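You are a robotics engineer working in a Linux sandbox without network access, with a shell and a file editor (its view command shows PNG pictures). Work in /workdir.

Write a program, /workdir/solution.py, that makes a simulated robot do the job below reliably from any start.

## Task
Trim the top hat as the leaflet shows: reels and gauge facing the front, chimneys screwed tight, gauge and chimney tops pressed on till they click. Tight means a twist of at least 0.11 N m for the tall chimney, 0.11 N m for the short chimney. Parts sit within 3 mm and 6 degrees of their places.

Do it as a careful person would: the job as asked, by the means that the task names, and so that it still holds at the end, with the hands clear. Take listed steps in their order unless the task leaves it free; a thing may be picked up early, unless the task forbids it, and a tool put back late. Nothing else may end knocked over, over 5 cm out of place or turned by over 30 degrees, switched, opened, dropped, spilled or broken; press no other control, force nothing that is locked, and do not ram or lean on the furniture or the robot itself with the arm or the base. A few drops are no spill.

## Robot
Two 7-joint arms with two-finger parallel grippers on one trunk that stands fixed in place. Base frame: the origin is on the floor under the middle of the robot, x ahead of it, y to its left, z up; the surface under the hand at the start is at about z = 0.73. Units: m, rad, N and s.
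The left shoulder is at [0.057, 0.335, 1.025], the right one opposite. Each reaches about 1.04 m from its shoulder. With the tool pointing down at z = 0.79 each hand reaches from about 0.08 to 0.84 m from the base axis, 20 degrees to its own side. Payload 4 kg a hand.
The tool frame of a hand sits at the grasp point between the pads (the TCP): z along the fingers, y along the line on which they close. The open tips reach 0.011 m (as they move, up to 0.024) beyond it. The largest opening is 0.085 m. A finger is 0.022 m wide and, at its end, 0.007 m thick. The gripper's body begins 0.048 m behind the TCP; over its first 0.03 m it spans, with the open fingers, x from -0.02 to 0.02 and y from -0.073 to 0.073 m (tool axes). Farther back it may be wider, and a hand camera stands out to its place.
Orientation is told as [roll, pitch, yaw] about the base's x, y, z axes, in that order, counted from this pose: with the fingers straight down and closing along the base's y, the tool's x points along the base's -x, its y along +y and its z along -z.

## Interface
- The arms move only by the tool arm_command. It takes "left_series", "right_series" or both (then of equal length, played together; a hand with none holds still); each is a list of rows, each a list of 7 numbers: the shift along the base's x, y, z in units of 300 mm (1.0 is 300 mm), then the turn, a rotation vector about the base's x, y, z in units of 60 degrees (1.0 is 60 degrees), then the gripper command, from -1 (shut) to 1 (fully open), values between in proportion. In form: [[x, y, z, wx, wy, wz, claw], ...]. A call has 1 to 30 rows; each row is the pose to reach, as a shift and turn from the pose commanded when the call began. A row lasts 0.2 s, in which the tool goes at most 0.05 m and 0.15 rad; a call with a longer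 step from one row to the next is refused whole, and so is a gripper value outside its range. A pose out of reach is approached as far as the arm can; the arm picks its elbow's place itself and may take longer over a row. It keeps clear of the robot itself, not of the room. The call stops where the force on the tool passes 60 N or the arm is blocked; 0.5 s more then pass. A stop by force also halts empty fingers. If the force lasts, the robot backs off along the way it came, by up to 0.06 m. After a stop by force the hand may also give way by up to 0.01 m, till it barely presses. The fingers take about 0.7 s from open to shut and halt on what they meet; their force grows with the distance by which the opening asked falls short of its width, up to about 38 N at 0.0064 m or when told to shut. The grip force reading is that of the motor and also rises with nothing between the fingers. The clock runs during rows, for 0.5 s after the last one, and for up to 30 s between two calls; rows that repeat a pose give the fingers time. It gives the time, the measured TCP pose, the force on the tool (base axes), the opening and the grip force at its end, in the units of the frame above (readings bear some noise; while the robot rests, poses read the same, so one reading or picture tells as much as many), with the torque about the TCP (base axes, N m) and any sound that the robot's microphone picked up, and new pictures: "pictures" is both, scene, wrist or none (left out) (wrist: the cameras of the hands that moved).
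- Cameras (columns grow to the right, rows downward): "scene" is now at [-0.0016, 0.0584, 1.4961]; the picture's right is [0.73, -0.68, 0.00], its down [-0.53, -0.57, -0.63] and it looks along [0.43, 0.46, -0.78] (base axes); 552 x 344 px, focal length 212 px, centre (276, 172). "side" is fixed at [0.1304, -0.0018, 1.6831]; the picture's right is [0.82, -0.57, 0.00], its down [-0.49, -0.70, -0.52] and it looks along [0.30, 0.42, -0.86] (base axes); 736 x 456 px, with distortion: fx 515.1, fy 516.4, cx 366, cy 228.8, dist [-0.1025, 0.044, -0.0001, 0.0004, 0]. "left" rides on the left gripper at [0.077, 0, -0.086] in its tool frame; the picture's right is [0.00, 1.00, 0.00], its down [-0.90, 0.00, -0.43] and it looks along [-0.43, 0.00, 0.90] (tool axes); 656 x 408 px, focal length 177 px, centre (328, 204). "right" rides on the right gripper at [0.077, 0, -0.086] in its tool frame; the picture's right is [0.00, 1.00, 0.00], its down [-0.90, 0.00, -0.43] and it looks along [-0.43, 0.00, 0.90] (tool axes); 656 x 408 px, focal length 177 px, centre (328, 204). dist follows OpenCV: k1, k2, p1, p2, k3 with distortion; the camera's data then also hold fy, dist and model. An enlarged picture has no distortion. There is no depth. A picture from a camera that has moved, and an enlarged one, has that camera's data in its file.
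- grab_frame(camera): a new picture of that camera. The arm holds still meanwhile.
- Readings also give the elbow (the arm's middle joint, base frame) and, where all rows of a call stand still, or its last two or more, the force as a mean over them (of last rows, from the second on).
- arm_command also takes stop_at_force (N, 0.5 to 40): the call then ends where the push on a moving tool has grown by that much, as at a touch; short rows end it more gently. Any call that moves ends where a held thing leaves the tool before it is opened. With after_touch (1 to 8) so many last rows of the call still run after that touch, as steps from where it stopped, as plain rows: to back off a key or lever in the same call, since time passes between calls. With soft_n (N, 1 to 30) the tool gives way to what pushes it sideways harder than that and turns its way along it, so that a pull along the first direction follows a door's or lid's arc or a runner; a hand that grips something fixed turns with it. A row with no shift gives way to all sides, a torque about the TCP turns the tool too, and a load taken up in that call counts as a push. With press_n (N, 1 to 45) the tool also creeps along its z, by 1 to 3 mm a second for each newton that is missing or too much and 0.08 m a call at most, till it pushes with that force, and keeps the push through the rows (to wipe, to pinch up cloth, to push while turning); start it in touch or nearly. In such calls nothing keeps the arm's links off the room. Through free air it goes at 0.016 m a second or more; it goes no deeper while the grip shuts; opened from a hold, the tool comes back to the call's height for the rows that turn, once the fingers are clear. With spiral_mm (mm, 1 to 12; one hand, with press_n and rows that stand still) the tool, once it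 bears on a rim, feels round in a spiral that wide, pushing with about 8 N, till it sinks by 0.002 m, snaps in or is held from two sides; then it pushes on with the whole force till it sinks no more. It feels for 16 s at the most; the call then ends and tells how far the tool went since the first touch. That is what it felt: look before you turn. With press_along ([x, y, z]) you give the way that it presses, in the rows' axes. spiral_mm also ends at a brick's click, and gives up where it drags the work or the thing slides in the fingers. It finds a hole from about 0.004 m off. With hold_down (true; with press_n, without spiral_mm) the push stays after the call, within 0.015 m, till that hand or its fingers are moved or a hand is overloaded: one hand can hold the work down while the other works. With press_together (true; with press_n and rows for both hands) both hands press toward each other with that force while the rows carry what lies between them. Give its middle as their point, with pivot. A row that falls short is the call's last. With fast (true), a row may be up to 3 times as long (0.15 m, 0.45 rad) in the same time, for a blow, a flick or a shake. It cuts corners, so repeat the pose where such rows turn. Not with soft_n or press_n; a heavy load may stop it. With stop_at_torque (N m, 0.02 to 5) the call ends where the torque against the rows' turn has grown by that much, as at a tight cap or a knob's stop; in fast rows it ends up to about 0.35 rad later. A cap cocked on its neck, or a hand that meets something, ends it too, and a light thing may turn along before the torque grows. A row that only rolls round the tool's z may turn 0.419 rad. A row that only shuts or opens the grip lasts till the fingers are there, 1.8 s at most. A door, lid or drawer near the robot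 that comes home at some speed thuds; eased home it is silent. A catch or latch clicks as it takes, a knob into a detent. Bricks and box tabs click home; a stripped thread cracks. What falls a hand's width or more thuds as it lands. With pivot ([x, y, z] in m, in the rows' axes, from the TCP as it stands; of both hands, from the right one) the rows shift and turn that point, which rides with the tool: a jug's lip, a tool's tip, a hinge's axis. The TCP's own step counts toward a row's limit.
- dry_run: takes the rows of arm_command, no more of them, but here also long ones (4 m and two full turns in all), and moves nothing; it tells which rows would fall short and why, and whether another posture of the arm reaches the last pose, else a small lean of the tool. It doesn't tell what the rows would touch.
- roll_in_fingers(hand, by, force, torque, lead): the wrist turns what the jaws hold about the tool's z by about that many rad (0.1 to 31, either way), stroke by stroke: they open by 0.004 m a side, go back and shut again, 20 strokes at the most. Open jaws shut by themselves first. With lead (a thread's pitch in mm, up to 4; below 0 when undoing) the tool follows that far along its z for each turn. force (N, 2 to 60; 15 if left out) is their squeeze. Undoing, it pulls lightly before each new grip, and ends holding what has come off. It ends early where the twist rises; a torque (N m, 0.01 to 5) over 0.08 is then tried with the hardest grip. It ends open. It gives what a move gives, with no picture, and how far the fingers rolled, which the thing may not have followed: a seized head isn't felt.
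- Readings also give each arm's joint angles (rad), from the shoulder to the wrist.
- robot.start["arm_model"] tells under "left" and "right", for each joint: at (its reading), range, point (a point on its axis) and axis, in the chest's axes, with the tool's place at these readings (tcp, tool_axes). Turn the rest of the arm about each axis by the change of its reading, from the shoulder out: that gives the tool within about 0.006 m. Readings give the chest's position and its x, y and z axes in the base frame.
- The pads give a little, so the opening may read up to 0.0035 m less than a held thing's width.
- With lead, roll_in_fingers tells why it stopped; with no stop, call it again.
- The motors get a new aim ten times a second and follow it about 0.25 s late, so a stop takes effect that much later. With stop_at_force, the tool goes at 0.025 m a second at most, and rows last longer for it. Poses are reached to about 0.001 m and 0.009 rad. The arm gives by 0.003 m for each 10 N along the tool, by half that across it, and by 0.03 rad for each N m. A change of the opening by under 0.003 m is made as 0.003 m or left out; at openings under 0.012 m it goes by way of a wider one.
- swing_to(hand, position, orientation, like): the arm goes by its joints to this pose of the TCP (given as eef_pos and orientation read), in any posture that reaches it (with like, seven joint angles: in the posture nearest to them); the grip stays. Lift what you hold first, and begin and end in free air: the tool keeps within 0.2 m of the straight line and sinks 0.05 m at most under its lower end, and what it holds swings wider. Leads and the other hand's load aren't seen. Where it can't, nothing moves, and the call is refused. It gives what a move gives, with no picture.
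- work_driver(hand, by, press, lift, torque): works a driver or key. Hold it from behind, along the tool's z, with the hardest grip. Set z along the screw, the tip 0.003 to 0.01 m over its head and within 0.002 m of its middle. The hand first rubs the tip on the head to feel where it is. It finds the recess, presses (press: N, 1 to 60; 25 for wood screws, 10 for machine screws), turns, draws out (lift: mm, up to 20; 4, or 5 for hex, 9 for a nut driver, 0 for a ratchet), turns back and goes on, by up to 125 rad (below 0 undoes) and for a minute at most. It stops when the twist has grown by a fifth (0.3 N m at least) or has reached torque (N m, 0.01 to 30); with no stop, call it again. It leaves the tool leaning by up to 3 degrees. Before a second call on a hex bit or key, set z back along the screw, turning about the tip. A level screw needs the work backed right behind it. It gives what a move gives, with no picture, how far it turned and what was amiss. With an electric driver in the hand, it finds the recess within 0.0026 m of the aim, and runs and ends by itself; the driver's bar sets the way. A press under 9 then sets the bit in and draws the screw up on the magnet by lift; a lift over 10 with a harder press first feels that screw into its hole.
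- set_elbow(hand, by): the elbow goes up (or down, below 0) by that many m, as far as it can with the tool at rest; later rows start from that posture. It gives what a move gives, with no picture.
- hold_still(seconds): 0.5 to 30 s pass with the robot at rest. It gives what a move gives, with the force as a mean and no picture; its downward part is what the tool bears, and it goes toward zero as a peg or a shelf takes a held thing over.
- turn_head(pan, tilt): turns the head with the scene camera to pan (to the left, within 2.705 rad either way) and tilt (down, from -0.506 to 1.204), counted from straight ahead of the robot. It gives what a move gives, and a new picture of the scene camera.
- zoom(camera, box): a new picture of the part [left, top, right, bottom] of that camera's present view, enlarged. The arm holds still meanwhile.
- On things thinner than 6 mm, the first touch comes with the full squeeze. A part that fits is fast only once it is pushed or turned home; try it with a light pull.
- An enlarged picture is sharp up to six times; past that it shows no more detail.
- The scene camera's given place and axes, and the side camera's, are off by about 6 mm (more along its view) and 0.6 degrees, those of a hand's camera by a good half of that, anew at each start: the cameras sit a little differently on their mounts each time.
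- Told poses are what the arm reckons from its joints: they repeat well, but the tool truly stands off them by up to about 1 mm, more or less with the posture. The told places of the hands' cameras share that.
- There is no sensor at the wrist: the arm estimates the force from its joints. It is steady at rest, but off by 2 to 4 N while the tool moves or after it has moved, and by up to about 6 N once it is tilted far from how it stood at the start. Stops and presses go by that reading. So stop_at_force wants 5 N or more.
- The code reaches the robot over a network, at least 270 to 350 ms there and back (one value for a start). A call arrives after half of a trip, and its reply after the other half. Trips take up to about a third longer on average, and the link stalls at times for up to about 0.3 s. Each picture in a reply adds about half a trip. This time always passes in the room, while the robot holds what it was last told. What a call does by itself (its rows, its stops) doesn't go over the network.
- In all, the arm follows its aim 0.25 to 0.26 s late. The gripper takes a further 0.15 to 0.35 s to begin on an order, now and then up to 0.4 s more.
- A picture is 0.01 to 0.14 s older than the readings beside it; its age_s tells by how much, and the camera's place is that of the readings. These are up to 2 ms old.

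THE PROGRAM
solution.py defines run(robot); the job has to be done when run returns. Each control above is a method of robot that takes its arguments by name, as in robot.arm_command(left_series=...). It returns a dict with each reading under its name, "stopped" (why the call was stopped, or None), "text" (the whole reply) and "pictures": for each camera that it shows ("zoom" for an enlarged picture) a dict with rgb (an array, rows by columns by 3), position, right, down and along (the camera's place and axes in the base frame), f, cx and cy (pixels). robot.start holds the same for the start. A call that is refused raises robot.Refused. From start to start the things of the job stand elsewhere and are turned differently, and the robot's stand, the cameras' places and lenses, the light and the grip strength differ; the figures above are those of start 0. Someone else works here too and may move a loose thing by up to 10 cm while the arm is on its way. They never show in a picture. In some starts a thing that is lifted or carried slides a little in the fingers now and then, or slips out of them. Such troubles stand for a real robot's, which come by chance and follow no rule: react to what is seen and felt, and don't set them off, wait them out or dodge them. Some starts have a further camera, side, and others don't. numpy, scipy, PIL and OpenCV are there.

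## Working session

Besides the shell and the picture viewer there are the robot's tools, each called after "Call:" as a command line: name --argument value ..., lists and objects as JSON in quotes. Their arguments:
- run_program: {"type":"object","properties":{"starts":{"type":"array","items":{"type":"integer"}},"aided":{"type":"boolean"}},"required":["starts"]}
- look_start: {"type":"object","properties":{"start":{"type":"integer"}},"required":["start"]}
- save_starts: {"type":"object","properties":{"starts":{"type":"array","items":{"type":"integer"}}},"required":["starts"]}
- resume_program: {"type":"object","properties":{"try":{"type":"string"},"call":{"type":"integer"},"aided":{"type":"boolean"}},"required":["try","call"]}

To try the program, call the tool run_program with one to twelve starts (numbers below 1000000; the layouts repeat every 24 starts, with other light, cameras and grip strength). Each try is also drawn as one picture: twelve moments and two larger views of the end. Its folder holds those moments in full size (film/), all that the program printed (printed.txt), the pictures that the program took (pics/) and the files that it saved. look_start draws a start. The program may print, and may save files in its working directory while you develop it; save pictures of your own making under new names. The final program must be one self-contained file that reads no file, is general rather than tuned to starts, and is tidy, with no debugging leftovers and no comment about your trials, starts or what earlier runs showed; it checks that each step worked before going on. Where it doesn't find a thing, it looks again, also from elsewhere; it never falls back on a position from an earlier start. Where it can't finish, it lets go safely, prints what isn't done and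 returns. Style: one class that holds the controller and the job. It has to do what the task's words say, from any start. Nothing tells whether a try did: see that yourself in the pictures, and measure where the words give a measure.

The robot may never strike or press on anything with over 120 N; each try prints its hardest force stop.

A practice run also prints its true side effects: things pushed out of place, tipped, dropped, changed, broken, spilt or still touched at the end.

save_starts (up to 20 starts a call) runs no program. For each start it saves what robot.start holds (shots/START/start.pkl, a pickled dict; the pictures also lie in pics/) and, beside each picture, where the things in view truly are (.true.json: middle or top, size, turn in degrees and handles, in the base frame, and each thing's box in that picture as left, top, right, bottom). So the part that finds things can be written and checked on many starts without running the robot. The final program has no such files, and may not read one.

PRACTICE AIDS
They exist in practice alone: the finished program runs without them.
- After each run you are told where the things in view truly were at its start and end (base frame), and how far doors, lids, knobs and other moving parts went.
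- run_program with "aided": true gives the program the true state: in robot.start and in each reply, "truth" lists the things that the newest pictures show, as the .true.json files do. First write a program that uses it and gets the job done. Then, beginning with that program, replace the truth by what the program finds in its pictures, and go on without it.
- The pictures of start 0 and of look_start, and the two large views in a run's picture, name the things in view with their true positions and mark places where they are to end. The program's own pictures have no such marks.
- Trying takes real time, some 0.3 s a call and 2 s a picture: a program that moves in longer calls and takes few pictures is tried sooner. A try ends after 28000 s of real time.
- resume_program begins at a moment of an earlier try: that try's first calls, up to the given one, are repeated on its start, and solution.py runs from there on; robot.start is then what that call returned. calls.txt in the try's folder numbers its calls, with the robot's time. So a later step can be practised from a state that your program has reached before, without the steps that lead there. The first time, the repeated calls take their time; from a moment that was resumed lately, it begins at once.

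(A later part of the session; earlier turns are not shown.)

```bash
cd /workdir; sed -n 521,1040p src/s7*.py
```

```text
    def crowding(self, kind, pose, entry, tool, width, others):
        """What the lack of room costs a hand that comes to a part along its fingers and lifts it."""
        points = hand_points(round((width + 2 * GAP) / MM), 4 * MM)
        with_part = others + placed(kind.solids, pose)
        room = 7 * MM
        ways = [(backed(tool, length), with_part) for length in (0, 0.015, 0.035, 0.06)]
        for way, solids in ways + [(raised(tool, height), others) for height in np.arange(0.02, entry + 0.02, 0.02)]:
            room = clearance(apply(way, points), solids, room)
            if room < 1.2 * MM:
                return np.inf
        blind = hidden(others, apply(pose, [kind.mark]), (backed(tool, 0.04) @ CAMERA)[:3, 3])[0] and kind is not BAND
        return (max(4.5 * MM - room, 0) / (2.5 * MM)) ** 2 + 1.0 * blind

    def stops(self, name):
        """Places where a part may be put down to be taken anew."""
        thing, board = self.things[name], self.things["board"].pose
        kind, others = thing.shape, self.solids(name, "board")
        size = max(np.linalg.norm(apply(rest, kind.points)[:, :2], axis=1).max() for rest in kind.rests)
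        spots = np.array([(x, y, 12) for x in range(-380, 381, 20) for y in range(-120, 121, 20)]) * MM
        spots = spots[np.all(abs(spots[:, :2]) < (0.43, 0.165) - 0.7 * size, 1)]
        room = np.min([distance(solid, apply(board, spots)) for solid in others], 0) - size
        chosen = set()
        for hand, wish in itertools.product(SHOULDERS, (0.0, 1.0)):
            away = abs(np.linalg.norm((apply(board, spots) - SHOULDERS[hand])[:, :2], axis=1) - 0.48)
            way = np.linalg.norm(apply(board, spots) - thing.pose[:3, 3], axis=1)
            chosen.add(np.argmin(np.where(room > 0.01, away + wish * way - 3 * np.minimum(room, 0.05), np.inf)))
        places = [seat(kind, "board", shift(*spots[k, :2], 0) @ at(0, 0, 0, yaw) @ rest, 0)
                  for k in chosen if room[k] > 0.01 for rest in kind.rests
                  for yaw in range(0, 1 if kind.fold > 2 and tilt(rest) < DEG else 360, 15 if kind.fold == 1 else 30)]
        for holder, stand in self.things.items():
            if stand.shape is kind.holder and clearance(apply(stand.pose, [0.03 * Z]), self.solids(name, holder)) > 5 * MM:
                places += [seat(kind, holder, at(0, 0, 0, yaw), stand.shape.solids[0].z[1] / MM)
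                           for yaw in range(0, 360 // kind.fold, 15)]
        return places

    def route(self, name, places):
        """The first move of the cheapest way to bring a part to places[0], by way of the other places."""
        thing, hands, others = self.things[name], list(SHOULDERS), self.solids(name)
        kind = thing.shape
        nodes = [(thing.pose, thing.entry)] + [(self.where(place), place.entry) for place in places]
        cost = np.array([[self.ease(hand, kind, *node) for hand in hands] for node in nodes], np.float32)
        cost[1, [hand not in self.calibrated for hand in hands]] = cost[1, :, ~kind.lifts] = np.inf
        checked, best = np.zeros(cost.shape, bool), cost.min(-1)
        while chain := cheapest_chain(best.reshape(len(nodes), -1)):
            grips = [(node, *np.unravel_index(hold, best.shape[1:])) for start, end, hold in chain for node in (start, end)]
            grips = [(*grip, cost[grip].argmin()) for grip in grips]
            unchecked = [grip for grip in grips if not checked[grip]]
            if not unchecked:
                (_, hand, k, twin), (end, _, _, end_twin) = grips[:2]
                return Record(hand=hands[hand], grasp=kind.grasps[k, twin], width=kind.widths[k], place=places[end - 1],
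                              goal=nodes[end][0] @ kind.grasps[k, end_twin])
            for grip in unchecked:
                node, _, k, twin = grip
                extra = self.crowding(kind, *nodes[node], nodes[node][0] @ kind.grasps[k, twin], kind.widths[k], others)
                cost[node, :, k, twin] += extra
                checked[node, :, k, twin] = True
                best[node, :, k] = cost[node, :, k].min(-1)
                if extra > 0:
                    break
        return None

    def plan(self, name):
        move = self.route(name, [LEAFLET[name]]) or self.route(name, [LEAFLET[name], *self.stops(name)])
        if not move:
            self.forget(name, apply(self.things[name].pose, self.things[name].shape.mark))
            raise Trouble(f"no way to bring the {name} to its place")
        return move

    # ------------------------------------------------------------ handling

    def standoff(self, kind, grasp):
        """How far back along the fingers the hand is clear of a part."""
        q = apply(inverse(grasp), kind.points)
        return np.clip(0.04 - q[np.hypot(q[:, 0], q[:, 1]) < 0.03, 2].min(), 0.035, 0.09)

    def take_hold(self, name, hand, grasp, width):
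        """Looks at a part from close by and shuts the fingers on it; False if it has been moved."""
        thing = self.things[name]
        self.use(hand)
        self.opening[hand] = width + 2 * GAP
        planned, standoff = thing.pose @ grasp, self.standoff(thing.shape, grasp)
        self.travel(within_reach(hand, backed(planned, standoff)))
        seen = self.locate(name, self.look_at(name, 0.03), 0.012 if thing.entry else 0.025, 15 * DEG)
        middle = apply(thing.pose, thing.shape.mark)
        found_twice = np.linalg.norm(middle - self.last_seen.get(name, np.inf)) < 8 * MM
        if not seen and not found_twice:
            self.rule_out_move()
            if name not in self.on_hat:
                self.forget(name, middle)
                raise Trouble(f"the {name} isn't where it was")
        tool = thing.pose @ grasp
        move, spin = difference(planned, tool)
        if np.linalg.norm(move) > 6 * MM or np.linalg.norm(spin) > 6 * DEG:
            return False
        self.move(within_reach(hand, backed(tool, standoff - 0.008)))
        self.move(tool, 0.05, stop_at_force=12)
        if self.near(tool, 2.5 * MM, 0.05):
            felt = self.grip(0)
            if max(width - 4 * MM, 0.3 * width) < felt < width + 2.5 * MM:
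                return True
            if name not in self.on_hat:
                self.mistakes += [(thing.shape, middle)] * bool(found_twice)
                self.forget(name, middle)
        self.balked.append(tool)
        self.let_go(width, standoff)
        raise Trouble(f"the fingers didn't get hold of the {name}")

    def let_go(self, width, standoff):
        self.held = None
        self.grip(width + 2 * GAP)
        self.move(within_reach(self.hand, backed(self.tool(), standoff)), 0.1)

    def pick(self, name, move):
        if not self.take_hold(name, move.hand, move.grasp, move.width):
            return False
        thing = self.things[name]
        pose = inverse(self.tool()) @ thing.pose
        pose[1, 3] = inverse(move.grasp)[1, 3]
        self.held = Record(name=name, pose=pose, width=move.width, imprint=None)
        self.snapped = False
        self.look_in_hand()
        self.move(raised(self.tool(), thing.entry + 0.012), 0.06)
        return True

    def drag(self, name, move, pose, landmark):
        """Slides a thing over the board to a pose, and looks at the landmark to see where it has got to."""
        if not self.take_hold(name, move.hand, move.grasp, move.width):
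            return
        thing, others = self.things[name], self.solids(name, "board", *self.on_hat * (name in self.on_hat))
        grasp, rim = inverse(thing.pose) @ self.tool(), thing.shape.points
        corner = shift((pose - thing.pose)[:3, 3]) @ thing.pose
        ways = [line(thing.pose, pose), line(thing.pose, corner)[:-1] + line(corner, pose)]
        way = max(ways, key=lambda way: min(self.slack(way, rim, others), 0))
        if self.slack(way, rim, others) > -8 * MM:
            lifted = [raised(step @ grasp, (5 if name in self.on_hat else 2) * MM) for step in way]
            self.play(paced([self.tool(), *lifted, way[-1] @ grasp], 0.05, 0.3), stop_at_force=15)
            reached = self.tool() @ inverse(grasp)
            self.update(name, levelled(reached, pose[2, 3]))
        self.let_go(move.width, self.standoff(thing.shape, grasp))
        if not self.locate(landmark, self.look_at(landmark, 0.03), 0.015, 15 * DEG) and name in self.on_hat:
            self.spot_hat()

    def goal(self, place, like):
        """The tool's pose that puts the held part at its place, turned much like the one given."""
        held, pose, others = self.held, self.where(place), self.solids(self.held.name)
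        tools = pose @ place.shape.twins @ inverse(held.pose)
        cost = strain(self.hand, tools, leeway=1) + [8 * np.linalg.norm(difference(like, tool)[1]) for tool in tools]
        points = hand_points(round(held.width / MM) + 4, 4 * MM)
        for k in np.argsort(cost):
            if np.isfinite(cost[k]) and clearance(apply(tools[k], points), others) > 0:
                return tools[k]
        raise Trouble(f"the {held.name} sits badly in the fingers")

    def take_aim(self, place, goal):
        """Hovers where the camera sees the place past the held part, and measures both."""
        carrier, points, others = self.things[place.carrier], self.body(), self.solids(self.held.name)
        target = self.where(place)
        reach = np.hypot(*place.shape.points[:, :2].T).max() + 0.012
        marks = skin([solid for solid in placed(carrier.shape.solids, carrier.pose) if solid.stuff], 4 * MM)
        marks = marks[(np.hypot(*(marks - target[:3, 3])[:, :2].T) < reach) & (marks[:, 2] > target[2, 3])]
        load = hand_solids(round(self.held.width / MM)) + placed(place.shape.solids, self.held.pose)
        screens = self.solids(self.held.name, place.carrier)

        def merit(pose):
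            free = np.isfinite(strain(self.hand, pose)) and clearance(apply(pose, points), others) > 0.008
            covered = hidden(placed(load, pose) + screens, marks, (pose @ CAMERA)[:3, 3]).mean() if len(marks) else 0
            return 5 * free - covered - 3 * np.linalg.norm(pose[:3, 3] - goal[:3, 3])

        self.travel(max((within_reach(self.hand, shift(way + (place.entry + height) * Z) @ goal)
                         for way in ASIDE for height in (0.02, 0.04)), key=merit))
        self.look_in_hand()
        if place.carrier != "board":
            view = self.picture(marks, 0.05)
            if not any([self.locate(place.carrier, view), place.carrier == "band" and self.home_in(place, view)]):
                self.rule_out_move()

    def put(self, place, goal):
        """Slides the held part onto its place, feeling round if it lands beside it."""
        rest = THREAD * (place.joint == "screw")
        for attempt, offset in enumerate(FEELING):
            if attempt in (0, 1, 5):
                self.take_aim(place, self.goal(place, goal))
            else:
                self.look_in_hand()
            goal = shift(offset) @ self.goal(place, goal)
            above = raised(goal, place.entry + 6 * MM)
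            self.travel(above)
            for _ in range(3):
                self.move(raised(goal, rest - 1.5 * MM), 0.02, stop_at_force=7)
                left = self.tool()[2, 3] - goal[2, 3] - rest
                if not 2 * MM < left < place.entry - rest - 3 * MM:
                    break
            if not place.entry or left < (0.3 * place.entry if place.entry > 0.02 else 2.8 * MM):
                return
            self.move(raised(above, 4 * MM), 0.06)
        raise Trouble(f"the {self.held.name} won't go onto its place")

    def press(self, name):
        """Pushes a part straight down with the shut fingertips till it is heard to snap in."""
        thing, others = self.things[name], self.solids(name)
        top = thing.shape.points[:, 2].max() * Z
        fingertip, points = ATTITUDES @ at(0, 3, -24), hand_points(0, 4 * MM)
        tools = shift(apply(thing.pose, top)) @ fingertip
        cost = np.array([strain(hand, tools) + strain(hand, raised(tools, 0.03)) + 30 * (1 + tools[:, 2, 2])
                         + 30 * tools[:, 2, 1] ** 2 + 0.5 * (hand != self.hand) for hand in self.calibrated])
        for hand, k in zip(*np.unravel_index(np.argsort(cost, None), cost.shape)):
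            if np.isinf(cost[hand, k]):
                raise Trouble(f"no room to press the {name}")
            if clearance(apply(tools[k], points), others) > 6 * MM:
                break
        self.use(self.calibrated[hand])
        self.opening[self.hand] = 0.0
        self.travel(raised(tools[k], 0.03))
        if not self.locate(name, self.look_at(name, 0.05), 0.006, 3 * DEG):
            self.rule_out_move()
        tool = shift(apply(thing.pose, top)) @ fingertip[k]
        self.move(raised(tool, 6 * MM))
        for step in [7 * MM] + [3 * MM] * 18:
            self.move(raised(self.tool(), -step), 0.015)
            if self.snapped or self.reply[self.hand + "_wrist_force"][2] > 36:
                break
        self.move(raised(tool, 0.035), 0.05)
        if not self.snapped:
            raise Trouble(f"the {name} doesn't click")

    def seating(self, name):
        """Looks at a part's place: how the part lies there (None if it isn't to be seen), and whether that is right."""
        place = LEAFLET[name]
        view, kind, screens = self.look_at(name, 0.04), place.shape, self.screens(name)
        self.locate(place.carrier, view, 0.006, 3 * DEG)
        target = raised(self.where(place), THREAD * (place.joint == "screw"))
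        seats = turned(target, target[:3, 3], 12 * DEG * (kind.fold <= 2), kind.solids, 1.5 * MM)
        perches = [raised(target, height) for height in np.arange(place.entry, 8 * MM, -4 * MM)]
        fits = [fit_pose([view], kind.solids, target, SEATED, screens),
                track([view], kind.solids, seats, 3 * MM, 1.5 * MM, SEATED, screens),
                track([view], kind.solids, perches, 6 * MM, 1.5 * MM, LYING_ANYHOW, screens)]
        shares = [max(share, evidence([view], kind, pose, share, screens)) for pose, share in fits]
        if max(shares) < SEEN:
            return None, False
        best = np.argmax(np.subtract(shares, (0, 0.05, 0.2)))
        pose = fits[best][0]
        if best == 2 or abs(difference(target, pose)[1][2]) * (kind.fold <= 2) > 4 * DEG:
            return pose, False
        return levelled(pose, target[2, 3]) if kind is BAND or kind is PLATE else target, True

    def check(self, name):
        """Makes sure that a part that was let go sits at its place; if so it now belongs to the hat."""
        thing = self.things[name]
        pose, right = self.seating(name)
        if not right:
            if self.review():
                thing.pose = self.where(LEAFLET[name])
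            spot = apply(thing.pose, thing.shape.mark)
            self.view_from(spot + 0.13 * toward_arm(self.hand, spot, 0.7) + 0.17 * Z, spot)
            again, right = self.seating(name)
            pose = pose if again is None else again
        if pose is None:
            self.forget(name, thing.pose[:3, 3])
            raise Trouble(f"the {name} isn't on the hat")
        thing.pose = pose
        if not right:
            raise Trouble(f"the {name} doesn't sit right")
        self.on_hat.append(name)

    def strokes(self, name):
        """The hand, first grasp, width and sweep of the best clockwise strokes round a chimney."""
        kind, pose, others = self.things[name].shape, self.where(LEAFLET[name]), self.solids(name)
        cost = np.array([self.ease(hand, kind, pose, 0.0) for hand in self.calibrated])
        checked = np.zeros(cost.shape[1:], bool)
        while True:
            sums = np.cumsum([np.roll(cost, k, -1) for k in range(15)], 0)
            merit = np.array([sums[count] / (count + 1) + 12 / count for count in range(3, 15)])
            if np.isinf(merit.min()):
                raise Trouble(f"no room to turn the {name}")
            count, hand, k, first = np.unravel_index(merit.argmin(), merit.shape)
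            twins = (first - np.arange(count + 4)) % kind.fold
            if checked[k, twins].all():
                return self.calibrated[hand], kind.grasps[k, first], kind.widths[k], (count + 3) * 2 * np.pi / kind.fold
            for twin in twins[~checked[k, twins]]:
                cost[:, k, twin] += self.crowding(kind, pose, 0.0, pose @ kind.grasps[k, twin], kind.widths[k], others)
                checked[k, twin] = True

    def wind(self, axis, by, sink=0.0, feeling=False):
        """Swings the tool clockwise round an upright axis, if need be feeling for the twist; tells how far it got."""
        path = [raised(turn(-Z * by * share, axis[:3, 3]) @ self.tool(), -sink * share)
                for share in np.linspace(0, 1, int(abs(by) / (2 * DEG)) + 2)]
        if feeling:
            self.play(path[1:], stop_at_torque=TWIST)
        else:
            self.play(paced(path, 0.2, 0.66))
        return by - difference(path[-1], self.tool())[1][2]

    def screw(self, name):
        """Runs a chimney nearly down in long strokes, then nips it tight.

        It is tight once the twist keeps stopping the hand, the hat turns along or the fingers slip over the
        nut's corners. The hand bears on the first chimney, lest the second draw the plate from under it.
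        """
        thing = self.things[name]
        hand, grasp, width, sweep = self.strokes(name)
        if not self.take_hold(name, hand, grasp, width):
            return
        axis, turns, widths, gains, headings = thing.pose, [], [self.width()], [], []
        thing.pose = self.where(LEAFLET[name])
        run_down = max((axis - thing.pose)[2, 3] / LEAD - 4 * NIP, 0)
        count = int(np.ceil(run_down / sweep))
        for nips, by in enumerate([run_down / max(count, 1)] * count + [NIP] * 40, 1 - count):
            if sum(turns) + by > sweep + 2 * DEG:
                self.grip(width + 2 * GAP)
                self.wind(axis, -sum(turns))
                self.mind_elbow(sum(turns) / 2)
                self.move(axis @ grasp)
                turns, widths = [], [self.grip(0)]
            gains.append(self.wind(axis, by, LEAD * by + BEARING * (not turns and not self.tight), nips > 0))
            axis, turns, widths = raised(axis, -LEAD * gains[-1]), turns + gains[-1:], widths + [self.width()]
            if abs(widths[-1] - width) > 4 * MM:
                break
            stalled = nips > 2 and self.reply["stopped"] and sum(gains[-3:]) < NIP
            if nips >= 0 and gains[-1] > NIP / 3:
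                self.locate("plate", self.look_at("plate", 0.05), 0.006, 20 * DEG, axis[:3, 3])
                headings.append(heading(self.things["hat"].pose))
            followed = headings and wrap(headings[-3:][0] - headings[-1]) > NIP / 2
            slipped = nips > 4 and widths[-1] - min(widths) > 0.9 * MM
            if stalled or followed or slipped:
                self.tight.append(name)
                break
        self.let_go(width, self.standoff(thing.shape, grasp))
        if not self.locate("plate", self.look_at("plate", 0.05), 0.008, 10 * DEG, axis[:3, 3]):
            self.spot_hat()
        if name not in self.tight:
            raise Trouble(f"the {name} doesn't get tight")

    def working_pose(self):
        """The hat's pose nearest to its home at which the places that are still empty are in reach."""
        hat, loose = self.things["hat"].pose, self.solids("board", *self.on_hat)
        places = [place for name, place in LEAFLET.items() if name not in self.on_hat]
        way = unit((SHOULDERS[self.nearest_hand(hat[:3, 3])] - hat[:3, 3]) * (1, 1, 0))
        brim = skin(HAT.solids[:1], 0.01)

        def burden(length, yaw):
            pose = shift(way * length) @ self.home @ at(0, 0, 0, yaw)
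            step, others = pose @ inverse(hat), self.solids(*self.on_hat)
            others += placed([solid for name in self.on_hat for solid in
                              placed(self.things[name].shape.solids, self.things[name].pose)], step)
            if length and clearance(apply(pose, brim), loose) < 5 * MM:
                return np.inf, pose
            worst = max(self.easiest(place.shape, step @ self.where(place), place.entry, others) for place in places)
            return worst + 40 * length + yaw / 12, pose

        for lengths in ((0, 0.025), (0.05, 0.075, 0.1)):
            least, pose = min(itertools.starmap(burden, itertools.product(lengths, (0, 12, 24))), key=lambda pair: pair[0])
            if np.isfinite(least):
                return pose
        return hat

    def easiest(self, kind, pose, entry, others):
        """The least that it costs to hold a part at a pose."""
        cost = np.min([self.ease(hand, kind, pose, entry) for hand in self.calibrated], 0)
        least = np.inf
        for k, twin in zip(*np.unravel_index(np.argsort(cost, None), cost.shape)):
            if cost[k, twin] >= least:
                break
            tool = pose @ kind.grasps[k, twin]
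            least = min(least, cost[k, twin] + self.crowding(kind, pose, entry, tool, kind.widths[k], others))
        return least

    def hat_is_at(self, pose):
        move, spin = difference(self.things["hat"].pose, pose)
        return np.linalg.norm(move) < 0.012 and np.linalg.norm(spin) < 6 * DEG

    def slide_hat(self, pose, name):
        """Slides the hat to a pose by one of the parts that are fast on it."""
        if self.hat_is_at(pose):
            return
        thing, others = self.things[name], self.solids(name)
        kind, step = thing.shape, pose @ inverse(self.things["hat"].pose)
        cost = np.array([self.ease(hand, kind, thing.pose, 0) + self.ease(hand, kind, step @ thing.pose, 0)
                         for hand in self.calibrated])
        for hand, k, twin in zip(*np.unravel_index(np.argsort(cost, None), cost.shape)):
            grasp, width = kind.grasps[k, twin], kind.widths[k]
            if np.isinf(cost[hand, k, twin]):
                raise Trouble("no way to slide the hat")
            if self.crowding(kind, thing.pose, 0, thing.pose @ grasp, width, others) < 0.5:
                break
        self.drag(name, Record(hand=self.calibrated[hand], grasp=grasp, width=width), step @ thing.pose, "plate")

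    # ------------------------------------------------------------ the job

    def put_away(self):
        """Sets down whatever is still held, where there is room."""
        held = self.held
        thing = self.things[held.name]
        for place in sorted(self.stops(held.name), key=lambda place: tilt(place.pose)):
            try:
                goal = self.goal(place, self.tool())
            except Trouble:
                continue
            self.put(place, goal)
            thing.pose, thing.entry = self.where(place), place.entry
            break
        self.let_go(held.width, self.standoff(thing.shape, inverse(held.pose)))

    def seek(self, name):
        """Looks for a lost part; if it was last seen over its place, it may have dropped onto that."""
        place = LEAFLET[name]
        if name in self.last_seen and np.linalg.norm(self.last_seen[name][:2] - self.where(place)[:2, 3]) < 0.04:
            self.note(name, place.shape, self.where(place), place.entry)
            with contextlib.suppress(Trouble):
                self.check(name)
        if name not in self.things:
            self.survey([name])
        if name not in self.things:
            raise Impasse(f"the {name} is nowhere to be seen")

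    def bring(self, name):
        """Makes one move with a part: to its place, or to a stop on the way there."""
        if name not in self.things:
            return self.seek(name)
        if not self.settled and "tall chimney" in self.tight:
            return self.shift_hat(self.working_pose(), "short chimney" if "gauge" in self.on_hat else "plate")
        move = self.plan(name)
        if move.place.carrier == "board" and not self.things[name].shape.lifts.all():
            return self.drag(name, move, self.where(move.place), name)
        if not self.pick(name, move):
            return
        self.put(move.place, move.goal)
        thing, grasp = self.things[name], inverse(self.held.pose)
        thing.pose, thing.entry = self.where(move.place), move.place.entry
        self.let_go(move.width, self.standoff(thing.shape, grasp))
        if move.place is LEAFLET[name]:
            self.check(name)

    def persist(self, step, done, tries):
        """Repeats a step till it is done, recovering from what goes wrong unless that keeps coming back."""
        troubles = []
        for _ in range(tries):
            if done():
                return
            try:
                if self.held:
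                    self.put_away()
                step()
            except Trouble as trouble:
                troubles.append(str(trouble))
                if isinstance(trouble, Impasse) or troubles.count(str(trouble)) > 3:
                    raise
        if not done():
            raise Trouble(troubles[-1] if troubles else "a step took too many tries")

    def get_ready(self):
        self.find_hat()
        for hand in sorted(SHOULDERS, key=lambda hand: hand != self.hand):
            if hand == self.hand or np.linalg.norm(self.things["hat"].pose[:2, 3] - SHOULDERS[hand][:2]) < 0.87:
                self.use(hand)
                with contextlib.suppress(Trouble):
                    self.persist(self.calibrate, lambda: hand in self.calibrated, 2)
            if "leaflet" not in self.things:
                self.find_card()
        if not self.calibrated:
            raise Trouble("neither hand's camera can be calibrated")
        self.home = self.things["hat"].pose
        if self.hat_is_at(self.things["board"].pose):
            self.things["board"].pose = self.home
        self.survey(list(LEAFLET))

    def fit(self, name):
        """Brings a part to its place and makes it fast."""
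        joint = LEAFLET[name].joint
        self.persist(lambda: self.bring(name), lambda: name in self.on_hat, 20)
        if joint == "screw":
            self.persist(lambda: self.screw(name), lambda: name in self.tight, 4)
        if joint == "click":
            self.persist(lambda: self.press(name), lambda: self.snapped, 3)
        self.done.append(name)

    def shift_hat(self, pose, name):
        self.settled = True
        with contextlib.suppress(Trouble):
            self.persist(lambda: self.slide_hat(pose, name), lambda: self.hat_is_at(pose) or not self.settled, 3)

    def put_hat_back(self):
        """Brings the hat near its home by the short chimney, turning it only the way that tightens that."""
        hat, chimney = self.things["hat"].pose, self.things["short chimney"].pose
        pose = turn(Z * min(wrap(heading(self.home) - heading(hat)), 0), chimney[:3, 3]) @ hat
        way = (self.home - pose)[:3, 3]
        self.shift_hat(shift(unit(way) * max(np.linalg.norm(way) - 0.03, 0)) @ pose, "short chimney")

    def trim(self):
        self.get_ready()
        for name in LEAFLET:
            self.fit(name)
        self.put_hat_back()

    def withdraw(self):
        """Sets down what is held and takes the hand clear of the hat."""
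        with contextlib.suppress(Trouble):
            if self.held:
                self.put_away()
        with contextlib.suppress(Trouble):
            if self.hand:
                self.park()

    def run(self):
        try:
            self.trim()
        except Trouble as trouble:
            print(f"Stopped: {trouble}.")
        self.withdraw()
        undone = [name for name in LEAFLET if name not in self.done]
        print("Not done: " + ", ".join(undone) + "." if undone else "The hat is trimmed.")


def run(robot):
    HatTrimmer(robot).run()
```

```bash
cd /workdir; cat src/s3*.py src/s6*.py
```

```text
# ---------------------------------------------------------------- the kit (mm and degrees)

TABLE, BOARD_TOP = 0.730, 0.739
UPRIGHT = turn(X * 90 * DEG)
PEGS = [polar(114, angle) for angle in (-142, -116, -90, -64, -38)]
TUBES = [polar(102, angle) for angle in (38, 142)]
STUDS = [at(34, 15.7), at(-34, 15.7)]
BOSS = at(0, -22)
PAD_SPOTS = [(0, 4, 0.0), (0, 8, 0.05), (0, 12, 0.15), (0, 16, 0.4), (0, 19, 0.8), (6, 20, 1.5), (-6, 20, 1.5)]
PAD_EDGES = [(5.5, 16.5, 0.0), (-5.5, 16.5, 0.0)]


def handle(frame, width, pitches, azimuths=(0,), cost=0.0, spots=PAD_SPOTS):
    """Ways to pinch a part across `width`: (tool pose in the part's frame, width, cost) for each."""
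    return [(frame @ at(0, 0, 0, azimuth) @ turn(Y * pitch * DEG) @ at(0, 0, 0, flip) @ FINGERS_DOWN
             @ at(-across, 0, -deep), width * MM, cost + extra)
            for azimuth, pitch, flip, (across, deep, extra) in itertools.product(azimuths, pitches, (0, 180), spots)]


def shape(solids, holds=(), fold=1, rests=((0, 0),), mark=(0, 0, 0), holder=None, drags=()):
    """A kind of thing.

    fold: how many turns about its axis look alike; rests: (tilt, roll) of the ways it lies on a table;
    mark: its most striking spot; holder: the stand in which it is kept upright;
    drags: further holds that are too weak to lift it by.
    """
    lifts, holds = np.arange(len(holds) + len(drags)) < len(holds), [*holds, *drags]
    points = skin(solids, 6 * MM) if max(solid.size for solid in solids) < 0.12 else np.zeros((1, 3))
    twins = np.array([at(0, 0, 0, 360 * k / fold) for k in range(fold)])
    lying = [turn(Y * tipped * DEG) @ turn(Z * roll * DEG) @ at(*-np.array(mark)) for tipped, roll in rests]
    return Record(solids=solids, points=points, fold=fold, twins=twins, holder=holder, mark=np.array(mark) * MM,
                  rests=[raised(rest, -apply(rest, points)[:, 2].min()) for rest in lying],
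                  grasps=np.array([twins @ hold[0] for hold in holds]), lifts=lifts,
                  widths=np.array([hold[1] for hold in holds]), costs=np.array([hold[2] for hold in holds]))


def chimney(height):
    flange = height - 12.2
    solids = [rod(13.75, 0, 16.7, "brass"), rod(10.75, 16.7, flange, "copper", rims="none"),
              rod(13, flange, flange + 3, "copper"), rod(4.8, flange + 3, height, "copper")]
    holds = handle(at(0, 0, 11), 27.5, ANY_PITCH) + handle(at(0, 0, flange), 26, ANY_PITCH, cost=1.0)
    return shape(solids, holds, 24, [(0, 0), (90.8, 0)], (0, 0, height * 0.4))


ANY_PITCH, STEEP, FLATTER, ANY_SIDE = range(0, 136, 15), range(0, 51, 10), range(0, 61, 10), range(0, 360, 15)
TAB = [(-21, -9.5), (-21, 9.5)] + [9.5 * polar(1, angle)[:2, 0] for angle in range(-90, 91, 30)]
BLADE = [(side * half, z) for side in (-1, 1)
         for half, z in ((2, 43), (9, 53), (13, 72), (12.5, 90), (8.5, 108), (0, 122))]

BOARD = shape([box((-430, 430), (-165, 165), (-9, 0), "wood"), box((-900, 900), (-200, 700), (-60, -9))])
CARD = shape([box((-210, 210), (0, 305), (-1.5, 0), "paper", at(0, 0, 1) @ turn(X * 60 * DEG)),
              box((-210, 210), (0, 193), (0, 2), "paper")])
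HAT = shape([rod(140, 0, 4, None), rod(89.5, 4, 90, "felt", top=85, rims="top"), rod(82, 90, 91.5, None),
             *(rod(4, 91.5, 109.2, "brass", frame=stud, rims="none") for stud in STUDS),
             *(rod(4, 109.2, 110, "brass", top=3.2, frame=stud, rims="top") for stud in STUDS)])
BAND = shape([rod(93, 0, 34, "leather", bore=90), *(rod(2.7, 2.5, 28, "brass", frame=peg) for peg in PEGS),
              *(slab(TAB, 0, 2.5, "brass", peg) for peg in PEGS),
              *(rod(7.3, 0, 34, "brass", bore=5.4, frame=tube) for tube in TUBES)],
             [hold for angle in (-129, -103, -77, -51) for pitch in (15, 20, 25, 30, 40, 50, 58) for hold in
              handle(polar(111, angle, 15), 56.7, [pitch], spots=[(0, 8.2 + pitch / 8.5, 0.3 * (pitch < 20))])],
             drags=[hold for angle in range(-165, 180, 15) for hold in
                    handle(polar(91.5, angle, 26) @ at(0, 0, 0, 90), 3, FLATTER, (0, 180), 1.0, PAD_EDGES)]
             + [hold for tube in TUBES for hold in
                handle(raised(tube, 22 * MM), 14.6, FLATTER[2:], (-10, 0, 10), 1.5, PAD_EDGES)])
PLATE = shape([box((-52, 52), (-38, 38), (0, 4), "brass"), rod(10, 4, 19, "brass", bore=5.5, frame=BOSS),
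               *(rod(5, 4, 4.1, "hole", frame=at(x, 20), rims="top") for x in (-34, 34))],
              handle(raised(BOSS, 14 * MM), 20, STEEP, ANY_SIDE, spots=PAD_SPOTS[3:]), mark=(0, -22, 12))
REEL = shape([rod(13.9, 0, 2, "wood", bore=3.3), rod(13.2, 2, 34, "thread", rims="none"),
              rod(13.9, 34, 36, "wood", bore=3.3)],
             handle(at(0, 0, 18), 27.5, ANY_PITCH), 24, [(0, 0), (90, 0)], (0, 0, 18))
SHORT, TALL = chimney(46), chimney(68)
CONE = shape([rod(9, 0, 12.5, "brass"), rod(17, 12.5, 13.8, "brass"), rod(17, 13.8, 24, "brass", top=1.5, rims="none")],
             handle(at(0, 0, 13), 34, range(0, 166, 15)), 24, [(0, 0), (57, 0), (144, 0)], (0, 0, 12))
BALL = shape([rod(9, 0, 10, "steel"), sphere(11, 15.5, "steel")],
             handle(at(0, 0, 15), 22, ANY_PITCH), 24, [(0, 0), (85, 0)], (0, 0, 13))
DIAL = at(0, 0, 41) @ UPRIGHT
LOW_HOLDER, HIGH_HOLDER = (shape([rod(11, 0, height, "wood", bore=4.5)], fold=24) for height in (12, 22))
GAUGE = shape([rod(4, 0, 16, "brass"), rod(6.5, 16, 23, "brass"), rod(19, -5.7, 5.7, "brass", frame=DIAL, rims="none"),
               rod(17.7, -7, 7, "brass", frame=DIAL)],
              handle(at(0, 0, 41), 14, FLATTER, (0, 180)) + handle(at(0, 0, 41), 38, ANY_PITCH, (90, 270), 2.6)
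              + [hold for angle in (-60, -40, -20, 20, 40, 60) for hold in
                 handle(at(0, 0, 41) @ turn(Y * angle * DEG), 38, (60, 75, 90, 105, 120), (90, 270), 3.1, PAD_SPOTS[3:5])],
              rests=[(90, 90), (90, -90)], mark=(0, 0, 38), holder=LOW_HOLDER)
FEATHER = shape([rod(3.8, 0, 28, "brass"), rod(7, 28, 39, "brass"), rod(7, 39, 43, "brass", top=2, rims="none"),
                 slab(BLADE, -1.2, 1.2, "copper", UPRIGHT)],
                handle(at(0, 0, 103), 2.4, range(0, 61, 10), spots=PAD_SPOTS[:4])
                + handle(at(0, 0, 33.5), 14, (45, 60, 75, 90), (90,), 2.0),
                2, [(90, 90)], (0, 0, 34), HIGH_HOLDER)


def seat(kind, carrier, pose, entry, joint=None):
    """A part's place on its carrier, how far it slides on (mm) and how it is made fast."""
    return Record(shape=kind, carrier=carrier, pose=pose, entry=entry * MM, joint=joint)


COLOURS = ("red", "yellow", "green", "blue", "purple")
LEAFLET = {
    "band": seat(BAND, "hat", at(0, 0, 4), 88),
    **{colour + " reel": seat(REEL, "band", raised(peg, 2.5 * MM), 25.5) for colour, peg in zip(COLOURS, PEGS)},
    "plate": seat(PLATE, "hat", at(0, -4.3, 91.5), 18.5),
    "short chimney": seat(SHORT, "hat", raised(STUDS[0], 95.5 * MM), 14.5, "screw"),
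    "tall chimney": seat(TALL, "hat", raised(STUDS[1], 95.5 * MM), 14.5, "screw"),
    "cone": seat(CONE, "tall chimney", at(0, 0, 58.5), 9.5, "click"),
    "ball": seat(BALL, "short chimney", at(0, 0, 36.5), 9.5, "click"),
    "gauge": seat(GAUGE, "plate", raised(BOSS, 4 * MM), 15, "click"),
    "right feather": seat(FEATHER, "band", TUBES[0] @ at(0, 0, 6, 90), 28),
    "left feather": seat(FEATHER, "band", TUBES[1] @ at(0, 0, 6, 90), 28),
}
KIT = {**{name: place.shape for name, place in LEAFLET.items()},
       "gauge holder": LOW_HOLDER, "first feather holder": HIGH_HOLDER, "second feather holder": HIGH_HOLDER}
# ---------------------------------------------------------------- finding things, and ways to move them

# Rounds of looking: places of the camera, and the spots it takes pictures of (mm on the board).
SURVEY = [([(170, -150), (420, -30), (300, 230)], [(130, -110), (370, -110), (190, 90), (400, 90), (290, 250)]),
          ([(-200, -120), (-300, 70)], [(-320, 0)])]
# Patches of the table that are searched one by one for what is still missing then.
PATCHES = [(290, -150), (60, -160), (310, 240), (420, 0), (230, 30), (-160, -150), (-380, -120), (-320, 200),
           (520, -130), (520, 200), (0, 60), (330, 420), (-520, 60), (-330, 400)]
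TABLE_TOP = box((-590, 590), (-215, 450), (-100, 100))
HEADROOM = box((-2000, 2000), (-2000, 2000), (0, 865))
HUES = {"red reel": 2, "yellow reel": 48, "green reel": 115, "blue reel": 224, "purple reel": 297}
LYING_FLAT = np.array([4 * MM, 4 * MM, 0.2 * MM, 0.1 * DEG, 0.1 * DEG, 3 * DEG])
LYING_ANYHOW = np.array([4 * MM, 4 * MM, 1.5 * MM, 4 * DEG, 4 * DEG, 4 * DEG])
SEATED = np.array([1.5 * MM, 1.5 * MM, 0.5 * MM, 1.5 * DEG, 1.5 * DEG, 3 * DEG])


def likely_hats(views):
    """The poses at which wide pictures show the outline of a hat best."""
    solids = [rod(140, 0, 5, "felt", rims="top"), HAT.solids[1]]
    offsets, found = grid(0.05, 0.008), []
    for x, y in itertools.product(np.arange(0.25, 1.1, 0.1), np.arange(-0.8, 0.9, 0.1)):
        pose = flat_pose(x, y, BOARD_TOP)
        scores = search(views, solids, [pose], offsets, 0.008)[0]
        found.append((scores.max(), shift(offsets[scores.argmax()]) @ pose))
    poses = []
    for score, pose in sorted(found, key=lambda pair: -pair[0]):
        if score > 0.18 and all(np.linalg.norm(pose[:3, 3] - other[:3, 3]) > 0.08 for other in poses):
            poses.append(pose)
    return poses[:2]


def band_sightings(views, spots, screens):
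    """Where the band may lie near the spots: (share of edges that fit, shape, pose, False)."""
    offsets, found = grid(0.04, 0.004), []
    for tile in np.concatenate([spot + grid(0.16, 0.08) for spot in spots]):
        scores = search(views, BAND.solids[:1], [shift(tile)], offsets, 0.004, screens)[0]
        found.append((scores.max(), shift(tile + offsets[scores.argmax()])))
    score, pose = max(found, key=lambda pair: pair[0])
    if score < 0.15:
        return []
    pose, _ = fit_pose(views, BAND.solids[:1], pose, LYING_FLAT, screens)
    poses = [pose @ at(0, 0, 0, yaw) for yaw in np.arange(0, 360, 1.5)]
    scores = search(views, BAND.solids[1:], poses, grid(2 * MM, 2 * MM), 2 * MM, placed(BAND.solids[:1], pose))
    pose, share = fit_pose(views, BAND.solids, poses[scores.max(1).argmax()], LYING_FLAT, screens)
    return [(share, BAND, levelled(pose, BOARD_TOP), False)]


def peaks(points, scores, least, most):
    """The points with the highest scores, 2 cm apart at least."""
    spots, scores = [], scores.copy()
    while len(spots) < most and scores.max() > least:
        spots.append(points[scores.argmax()])
        scores[np.linalg.norm(points - spots[-1], axis=1) < 0.02] = -np.inf
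    return spots


def busy_spots(views, points, known, most):
    """The points over which the pictures show edges that run every way and belong to nothing known."""
    total, count = np.zeros((2, len(points)))
    over = points + 0.014 * Z
    for view in views:
        shown = in_sight(view, over, known)
        if not shown.any():
            continue
        middle = np.median(over[shown], 0)
        view = reduced(view, middle, MM)
        grain, scale = view.grain.copy(), view.f / np.linalg.norm(middle - view.camera[:3, 3])
        pixels = project(view, edges(known, view.camera[:3, 3], 2 * MM)[0])
        for pixel in pixels[inside(view, pixels, 0)]:
            cv2.circle(grain, np.int32(pixel + 0.5).tolist(), 3, (0, 0), -1)
        grain *= np.linalg.norm(grain, axis=2, keepdims=True)
        busy = (cv2.GaussianBlur(np.linalg.norm(grain, axis=2), (0, 0), 8 * MM * scale)
                - np.linalg.norm(cv2.GaussianBlur(grain, (0, 0), 8 * MM * scale), axis=2))
        total += shown * np.sqrt(np.maximum(sample(busy, project(view, over)[:, None])[:, 0, 0], 0))
        count += shown
    return peaks(points, total / (count + 0.3), 0.12, most)


def gleam(view, points):
    """By how much a picture is whiter at the points than anywhere on a ring of a ball's size round them."""
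    white = cv2.GaussianBlur(np.log(view.rgb.min(2) + np.float32(30)), (0, 0), 2)
    ring = circle(12 * MM, 0, 6 * MM)[0] @ view.camera[:3, :3].T
    values = sample(white, project(view, points[:, None] + np.vstack([np.zeros(3), ring])))[..., 0]
    return values[:, 0] - values[:, 1:].max(1)


def gleaming_spots(views, points, known, most):
    over = points + 0.023 * Z
    scores = [np.clip(gleam(view, over), 0, 0.2) * in_sight(view, over, known, -2 * MM) for view in views]
    return peaks(points, np.sum(scores, 0), 0.05, most)


def tint(views, points, screens, normals=None, palest=256):
    """The median chroma at points of a surface, as a complex number whose angle is the hue; 0 if unseen."""
    colours = []
    for view in views:
        shown = in_sight(view, points, screens, -1.5 * MM)
        if normals is not None:
            shown &= np.sum(unit(view.camera[:3, 3] - points) * normals, 1) > 0.25
        pixels = sample(view.rgb, project(view, points)[:, None])[shown, 0]
        colours += list(pixels[pixels.min(1) < palest])
    if len(colours) < 5:
        return 0j
    chroma = np.log(np.array(colours) + 10.0) @ np.exp(2j * np.pi / 3 * np.arange(3))
    return complex(np.median(chroma.real), np.median(chroma.imag))


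def reel_name(views, pose, screens):
    """The name of the reel at a pose, after the colour of its thread; None if that isn't to be seen."""
    points = np.concatenate([circle(13 * MM, z * MM, 3 * MM)[0] for z in (10, 14, 18, 22)])
    chroma = tint(views, apply(pose, points), screens + placed(REEL.solids[::2], pose),
                  unit(points * (1, 1, 0)) @ pose[:3, :3].T)
    if abs(chroma) > 0.2:
        return min(HUES, key=lambda name: abs(wrap(np.angle(chroma) - HUES[name] * DEG)))


def stem_found(views, pose, screens):
    """The pose of a lying gauge, turned about its dial till the stem lies where the pictures show one."""
    pose, _ = fit_pose(views, GAUGE.solids[2:], pose, LYING_ANYHOW, screens)
    poses = [turn(Z * angle * DEG, apply(pose, DIAL[:3, 3])) @ pose for angle in range(0, 360, 3)]
    scores = search(views, GAUGE.solids[:2], poses, grid(MM, MM), MM, screens + placed(GAUGE.solids[2:], pose))
    return poses[scores.max(1).argmax()]


def face_forward(views, pose, screens):
    """The gauge's pose, turned about if that puts its pale face, not its brass back, where the model has it."""
    disc = apply(DIAL, circle(9 * MM, 7 * MM, 2 * MM)[0])
    poses = [pose, pose @ at(0, 0, 0, 180)]
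    return min(poses, key=lambda side: abs(tint(views, apply(side, disc), screens, -side[:3, 1])) or 0.55)


def evidence(views, kind, pose, share, screens):
    """How sure it is that a part is there, by the share of its edges that fit and by its looks.

    The ball mirrors what is round it, so its outline is faint; its white highlight gives it away.
    """
    if kind is not BALL and kind is not CONE:
        return share
    core = apply(pose, kind.mark + 0.6 * (kind.points - kind.mark))
    chroma = tint(views, core, screens, palest=170)
    if kind is CONE:
        return share * (abs(chroma) > 0.25 and 33 * DEG < np.angle(chroma) < 70 * DEG)
    gleams = [gleam(view, core).max() for view in views if in_sight(view, core, screens).mean() > 0.7]
    return (share + 0.25) * (bool(gleams) and np.median(gleams) > 0.04 and abs(chroma) < 0.45)


def views_of(views, point):
    """From each place of the camera the picture that shows a point best."""
    views = [view for view in views if inside(view, project(view, point), 25)]
    views = sorted(views, key=lambda view: -np.max(abs(project(view, point) / view.size - 0.5)))
    return list({view.camera[:3, 3].round(2).tobytes(): view for view in views}.values())


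def part_sightings(views, kinds, spot, lying, screens):
    """The best fits of the kinds at a spot: (evidence, shape, pose, whether in a holder)."""
    screens = [solid for solid in screens if np.linalg.norm(solid.middle - spot) < solid.size + 0.15]
    views = [view for view in views_of(views, spot + 0.014 * Z) if in_sight(view, spot[None] + 0.014 * Z, screens)[0]]
    offsets, found = grid(0.022 if lying else 0.016, 0.002), []
    for kind in kinds if views else ():
        ways = [(rest, kind.solids) for rest in kind.rests if (tilt(rest) > DEG) == lying]
        if kind.holder and not lying:
            ways = [(np.eye(4), kind.holder.solids + kind.solids)]
        for rest, solids in ways:
            count = 1 if kind.fold > 2 and not lying else 48 if kind is PLATE else 24
            poses = [shift(spot) @ at(0, 0, 0, 360 * k / count) @ rest for k in range(count)]
            scores = search(views, solids, poses, offsets, 0.002, screens)
            scores[:, np.linalg.norm(offsets, axis=1) > 0.01] *= kind is not BALL
            which, where = np.unravel_index(scores.argmax(), scores.shape)
            found.append((scores.max(), kind, solids, shift(offsets[where]) @ poses[which]))
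    sightings = []
    for score, kind, solids, pose in sorted(found, key=lambda entry: -entry[0])[:3]:
        if score > 0.15 or kind is BALL:
            spread = LYING_ANYHOW * (1, 1, 2, 1, 1, 1.5) if lying or kind is PLATE else LYING_FLAT * (1, 1, 1, 1, 1, 3)
            pose = stem_found(views, pose, screens) if lying and kind is GAUGE else pose
            pose, share = fit_pose(views, solids, pose, spread, screens)
            pose = face_forward(views, pose, screens) if kind is GAUGE else pose
            shown = max(in_sight(view, apply(pose, kind.points), screens).mean() for view in views)
            share = evidence(views, kind, pose, share, screens) * min(2 * shown, 1)
            share -= 0.1 * (len(views) < 2) + 0.08 * (lying and kind is BALL)
            sightings.append((share, kind, pose, solids is not kind.solids))
    return sightings


def best_first(sightings):
    return sorted(sightings, key=lambda sighting: -sighting[0])


def first_clear(options, slack_of):
    """The first option with slack to spare, or else the one that lacks least; and its slack."""
    best = (None, -np.inf)
    for option in options:
        best = max(best, (option, slack_of(option)), key=lambda pair: pair[1])
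        if best[1] >= 0:
            break
    return best


def cheapest_chain(cost, penalty=5.0, most=3):
    """The cheapest moves (from, to, hold) from node 0 to node 1, given each hold's cost at each node."""
    to_go = np.where(np.arange(len(cost)) == 1, 0.0, np.inf)
    levels = []
    for _ in range(most if len(cost) > 2 else 1):
        arrive = cost + to_go[:, None]
        ends, leave = arrive.argmin(0), cost + arrive.min(0)
        holds, to_go = leave.argmin(1), leave.min(1) + penalty
        levels.append((ends, holds, to_go[0]))
        to_go[:2] = np.inf
    count = int(np.argmin([level[2] for level in levels]))
    if np.isinf(levels[count][2]):
        return []
    chain, node = [], 0
    for ends, holds, _ in levels[count::-1]:
        chain.append((node, ends[holds[node]], holds[node]))
        node = chain[-1][1]
    return chain
```

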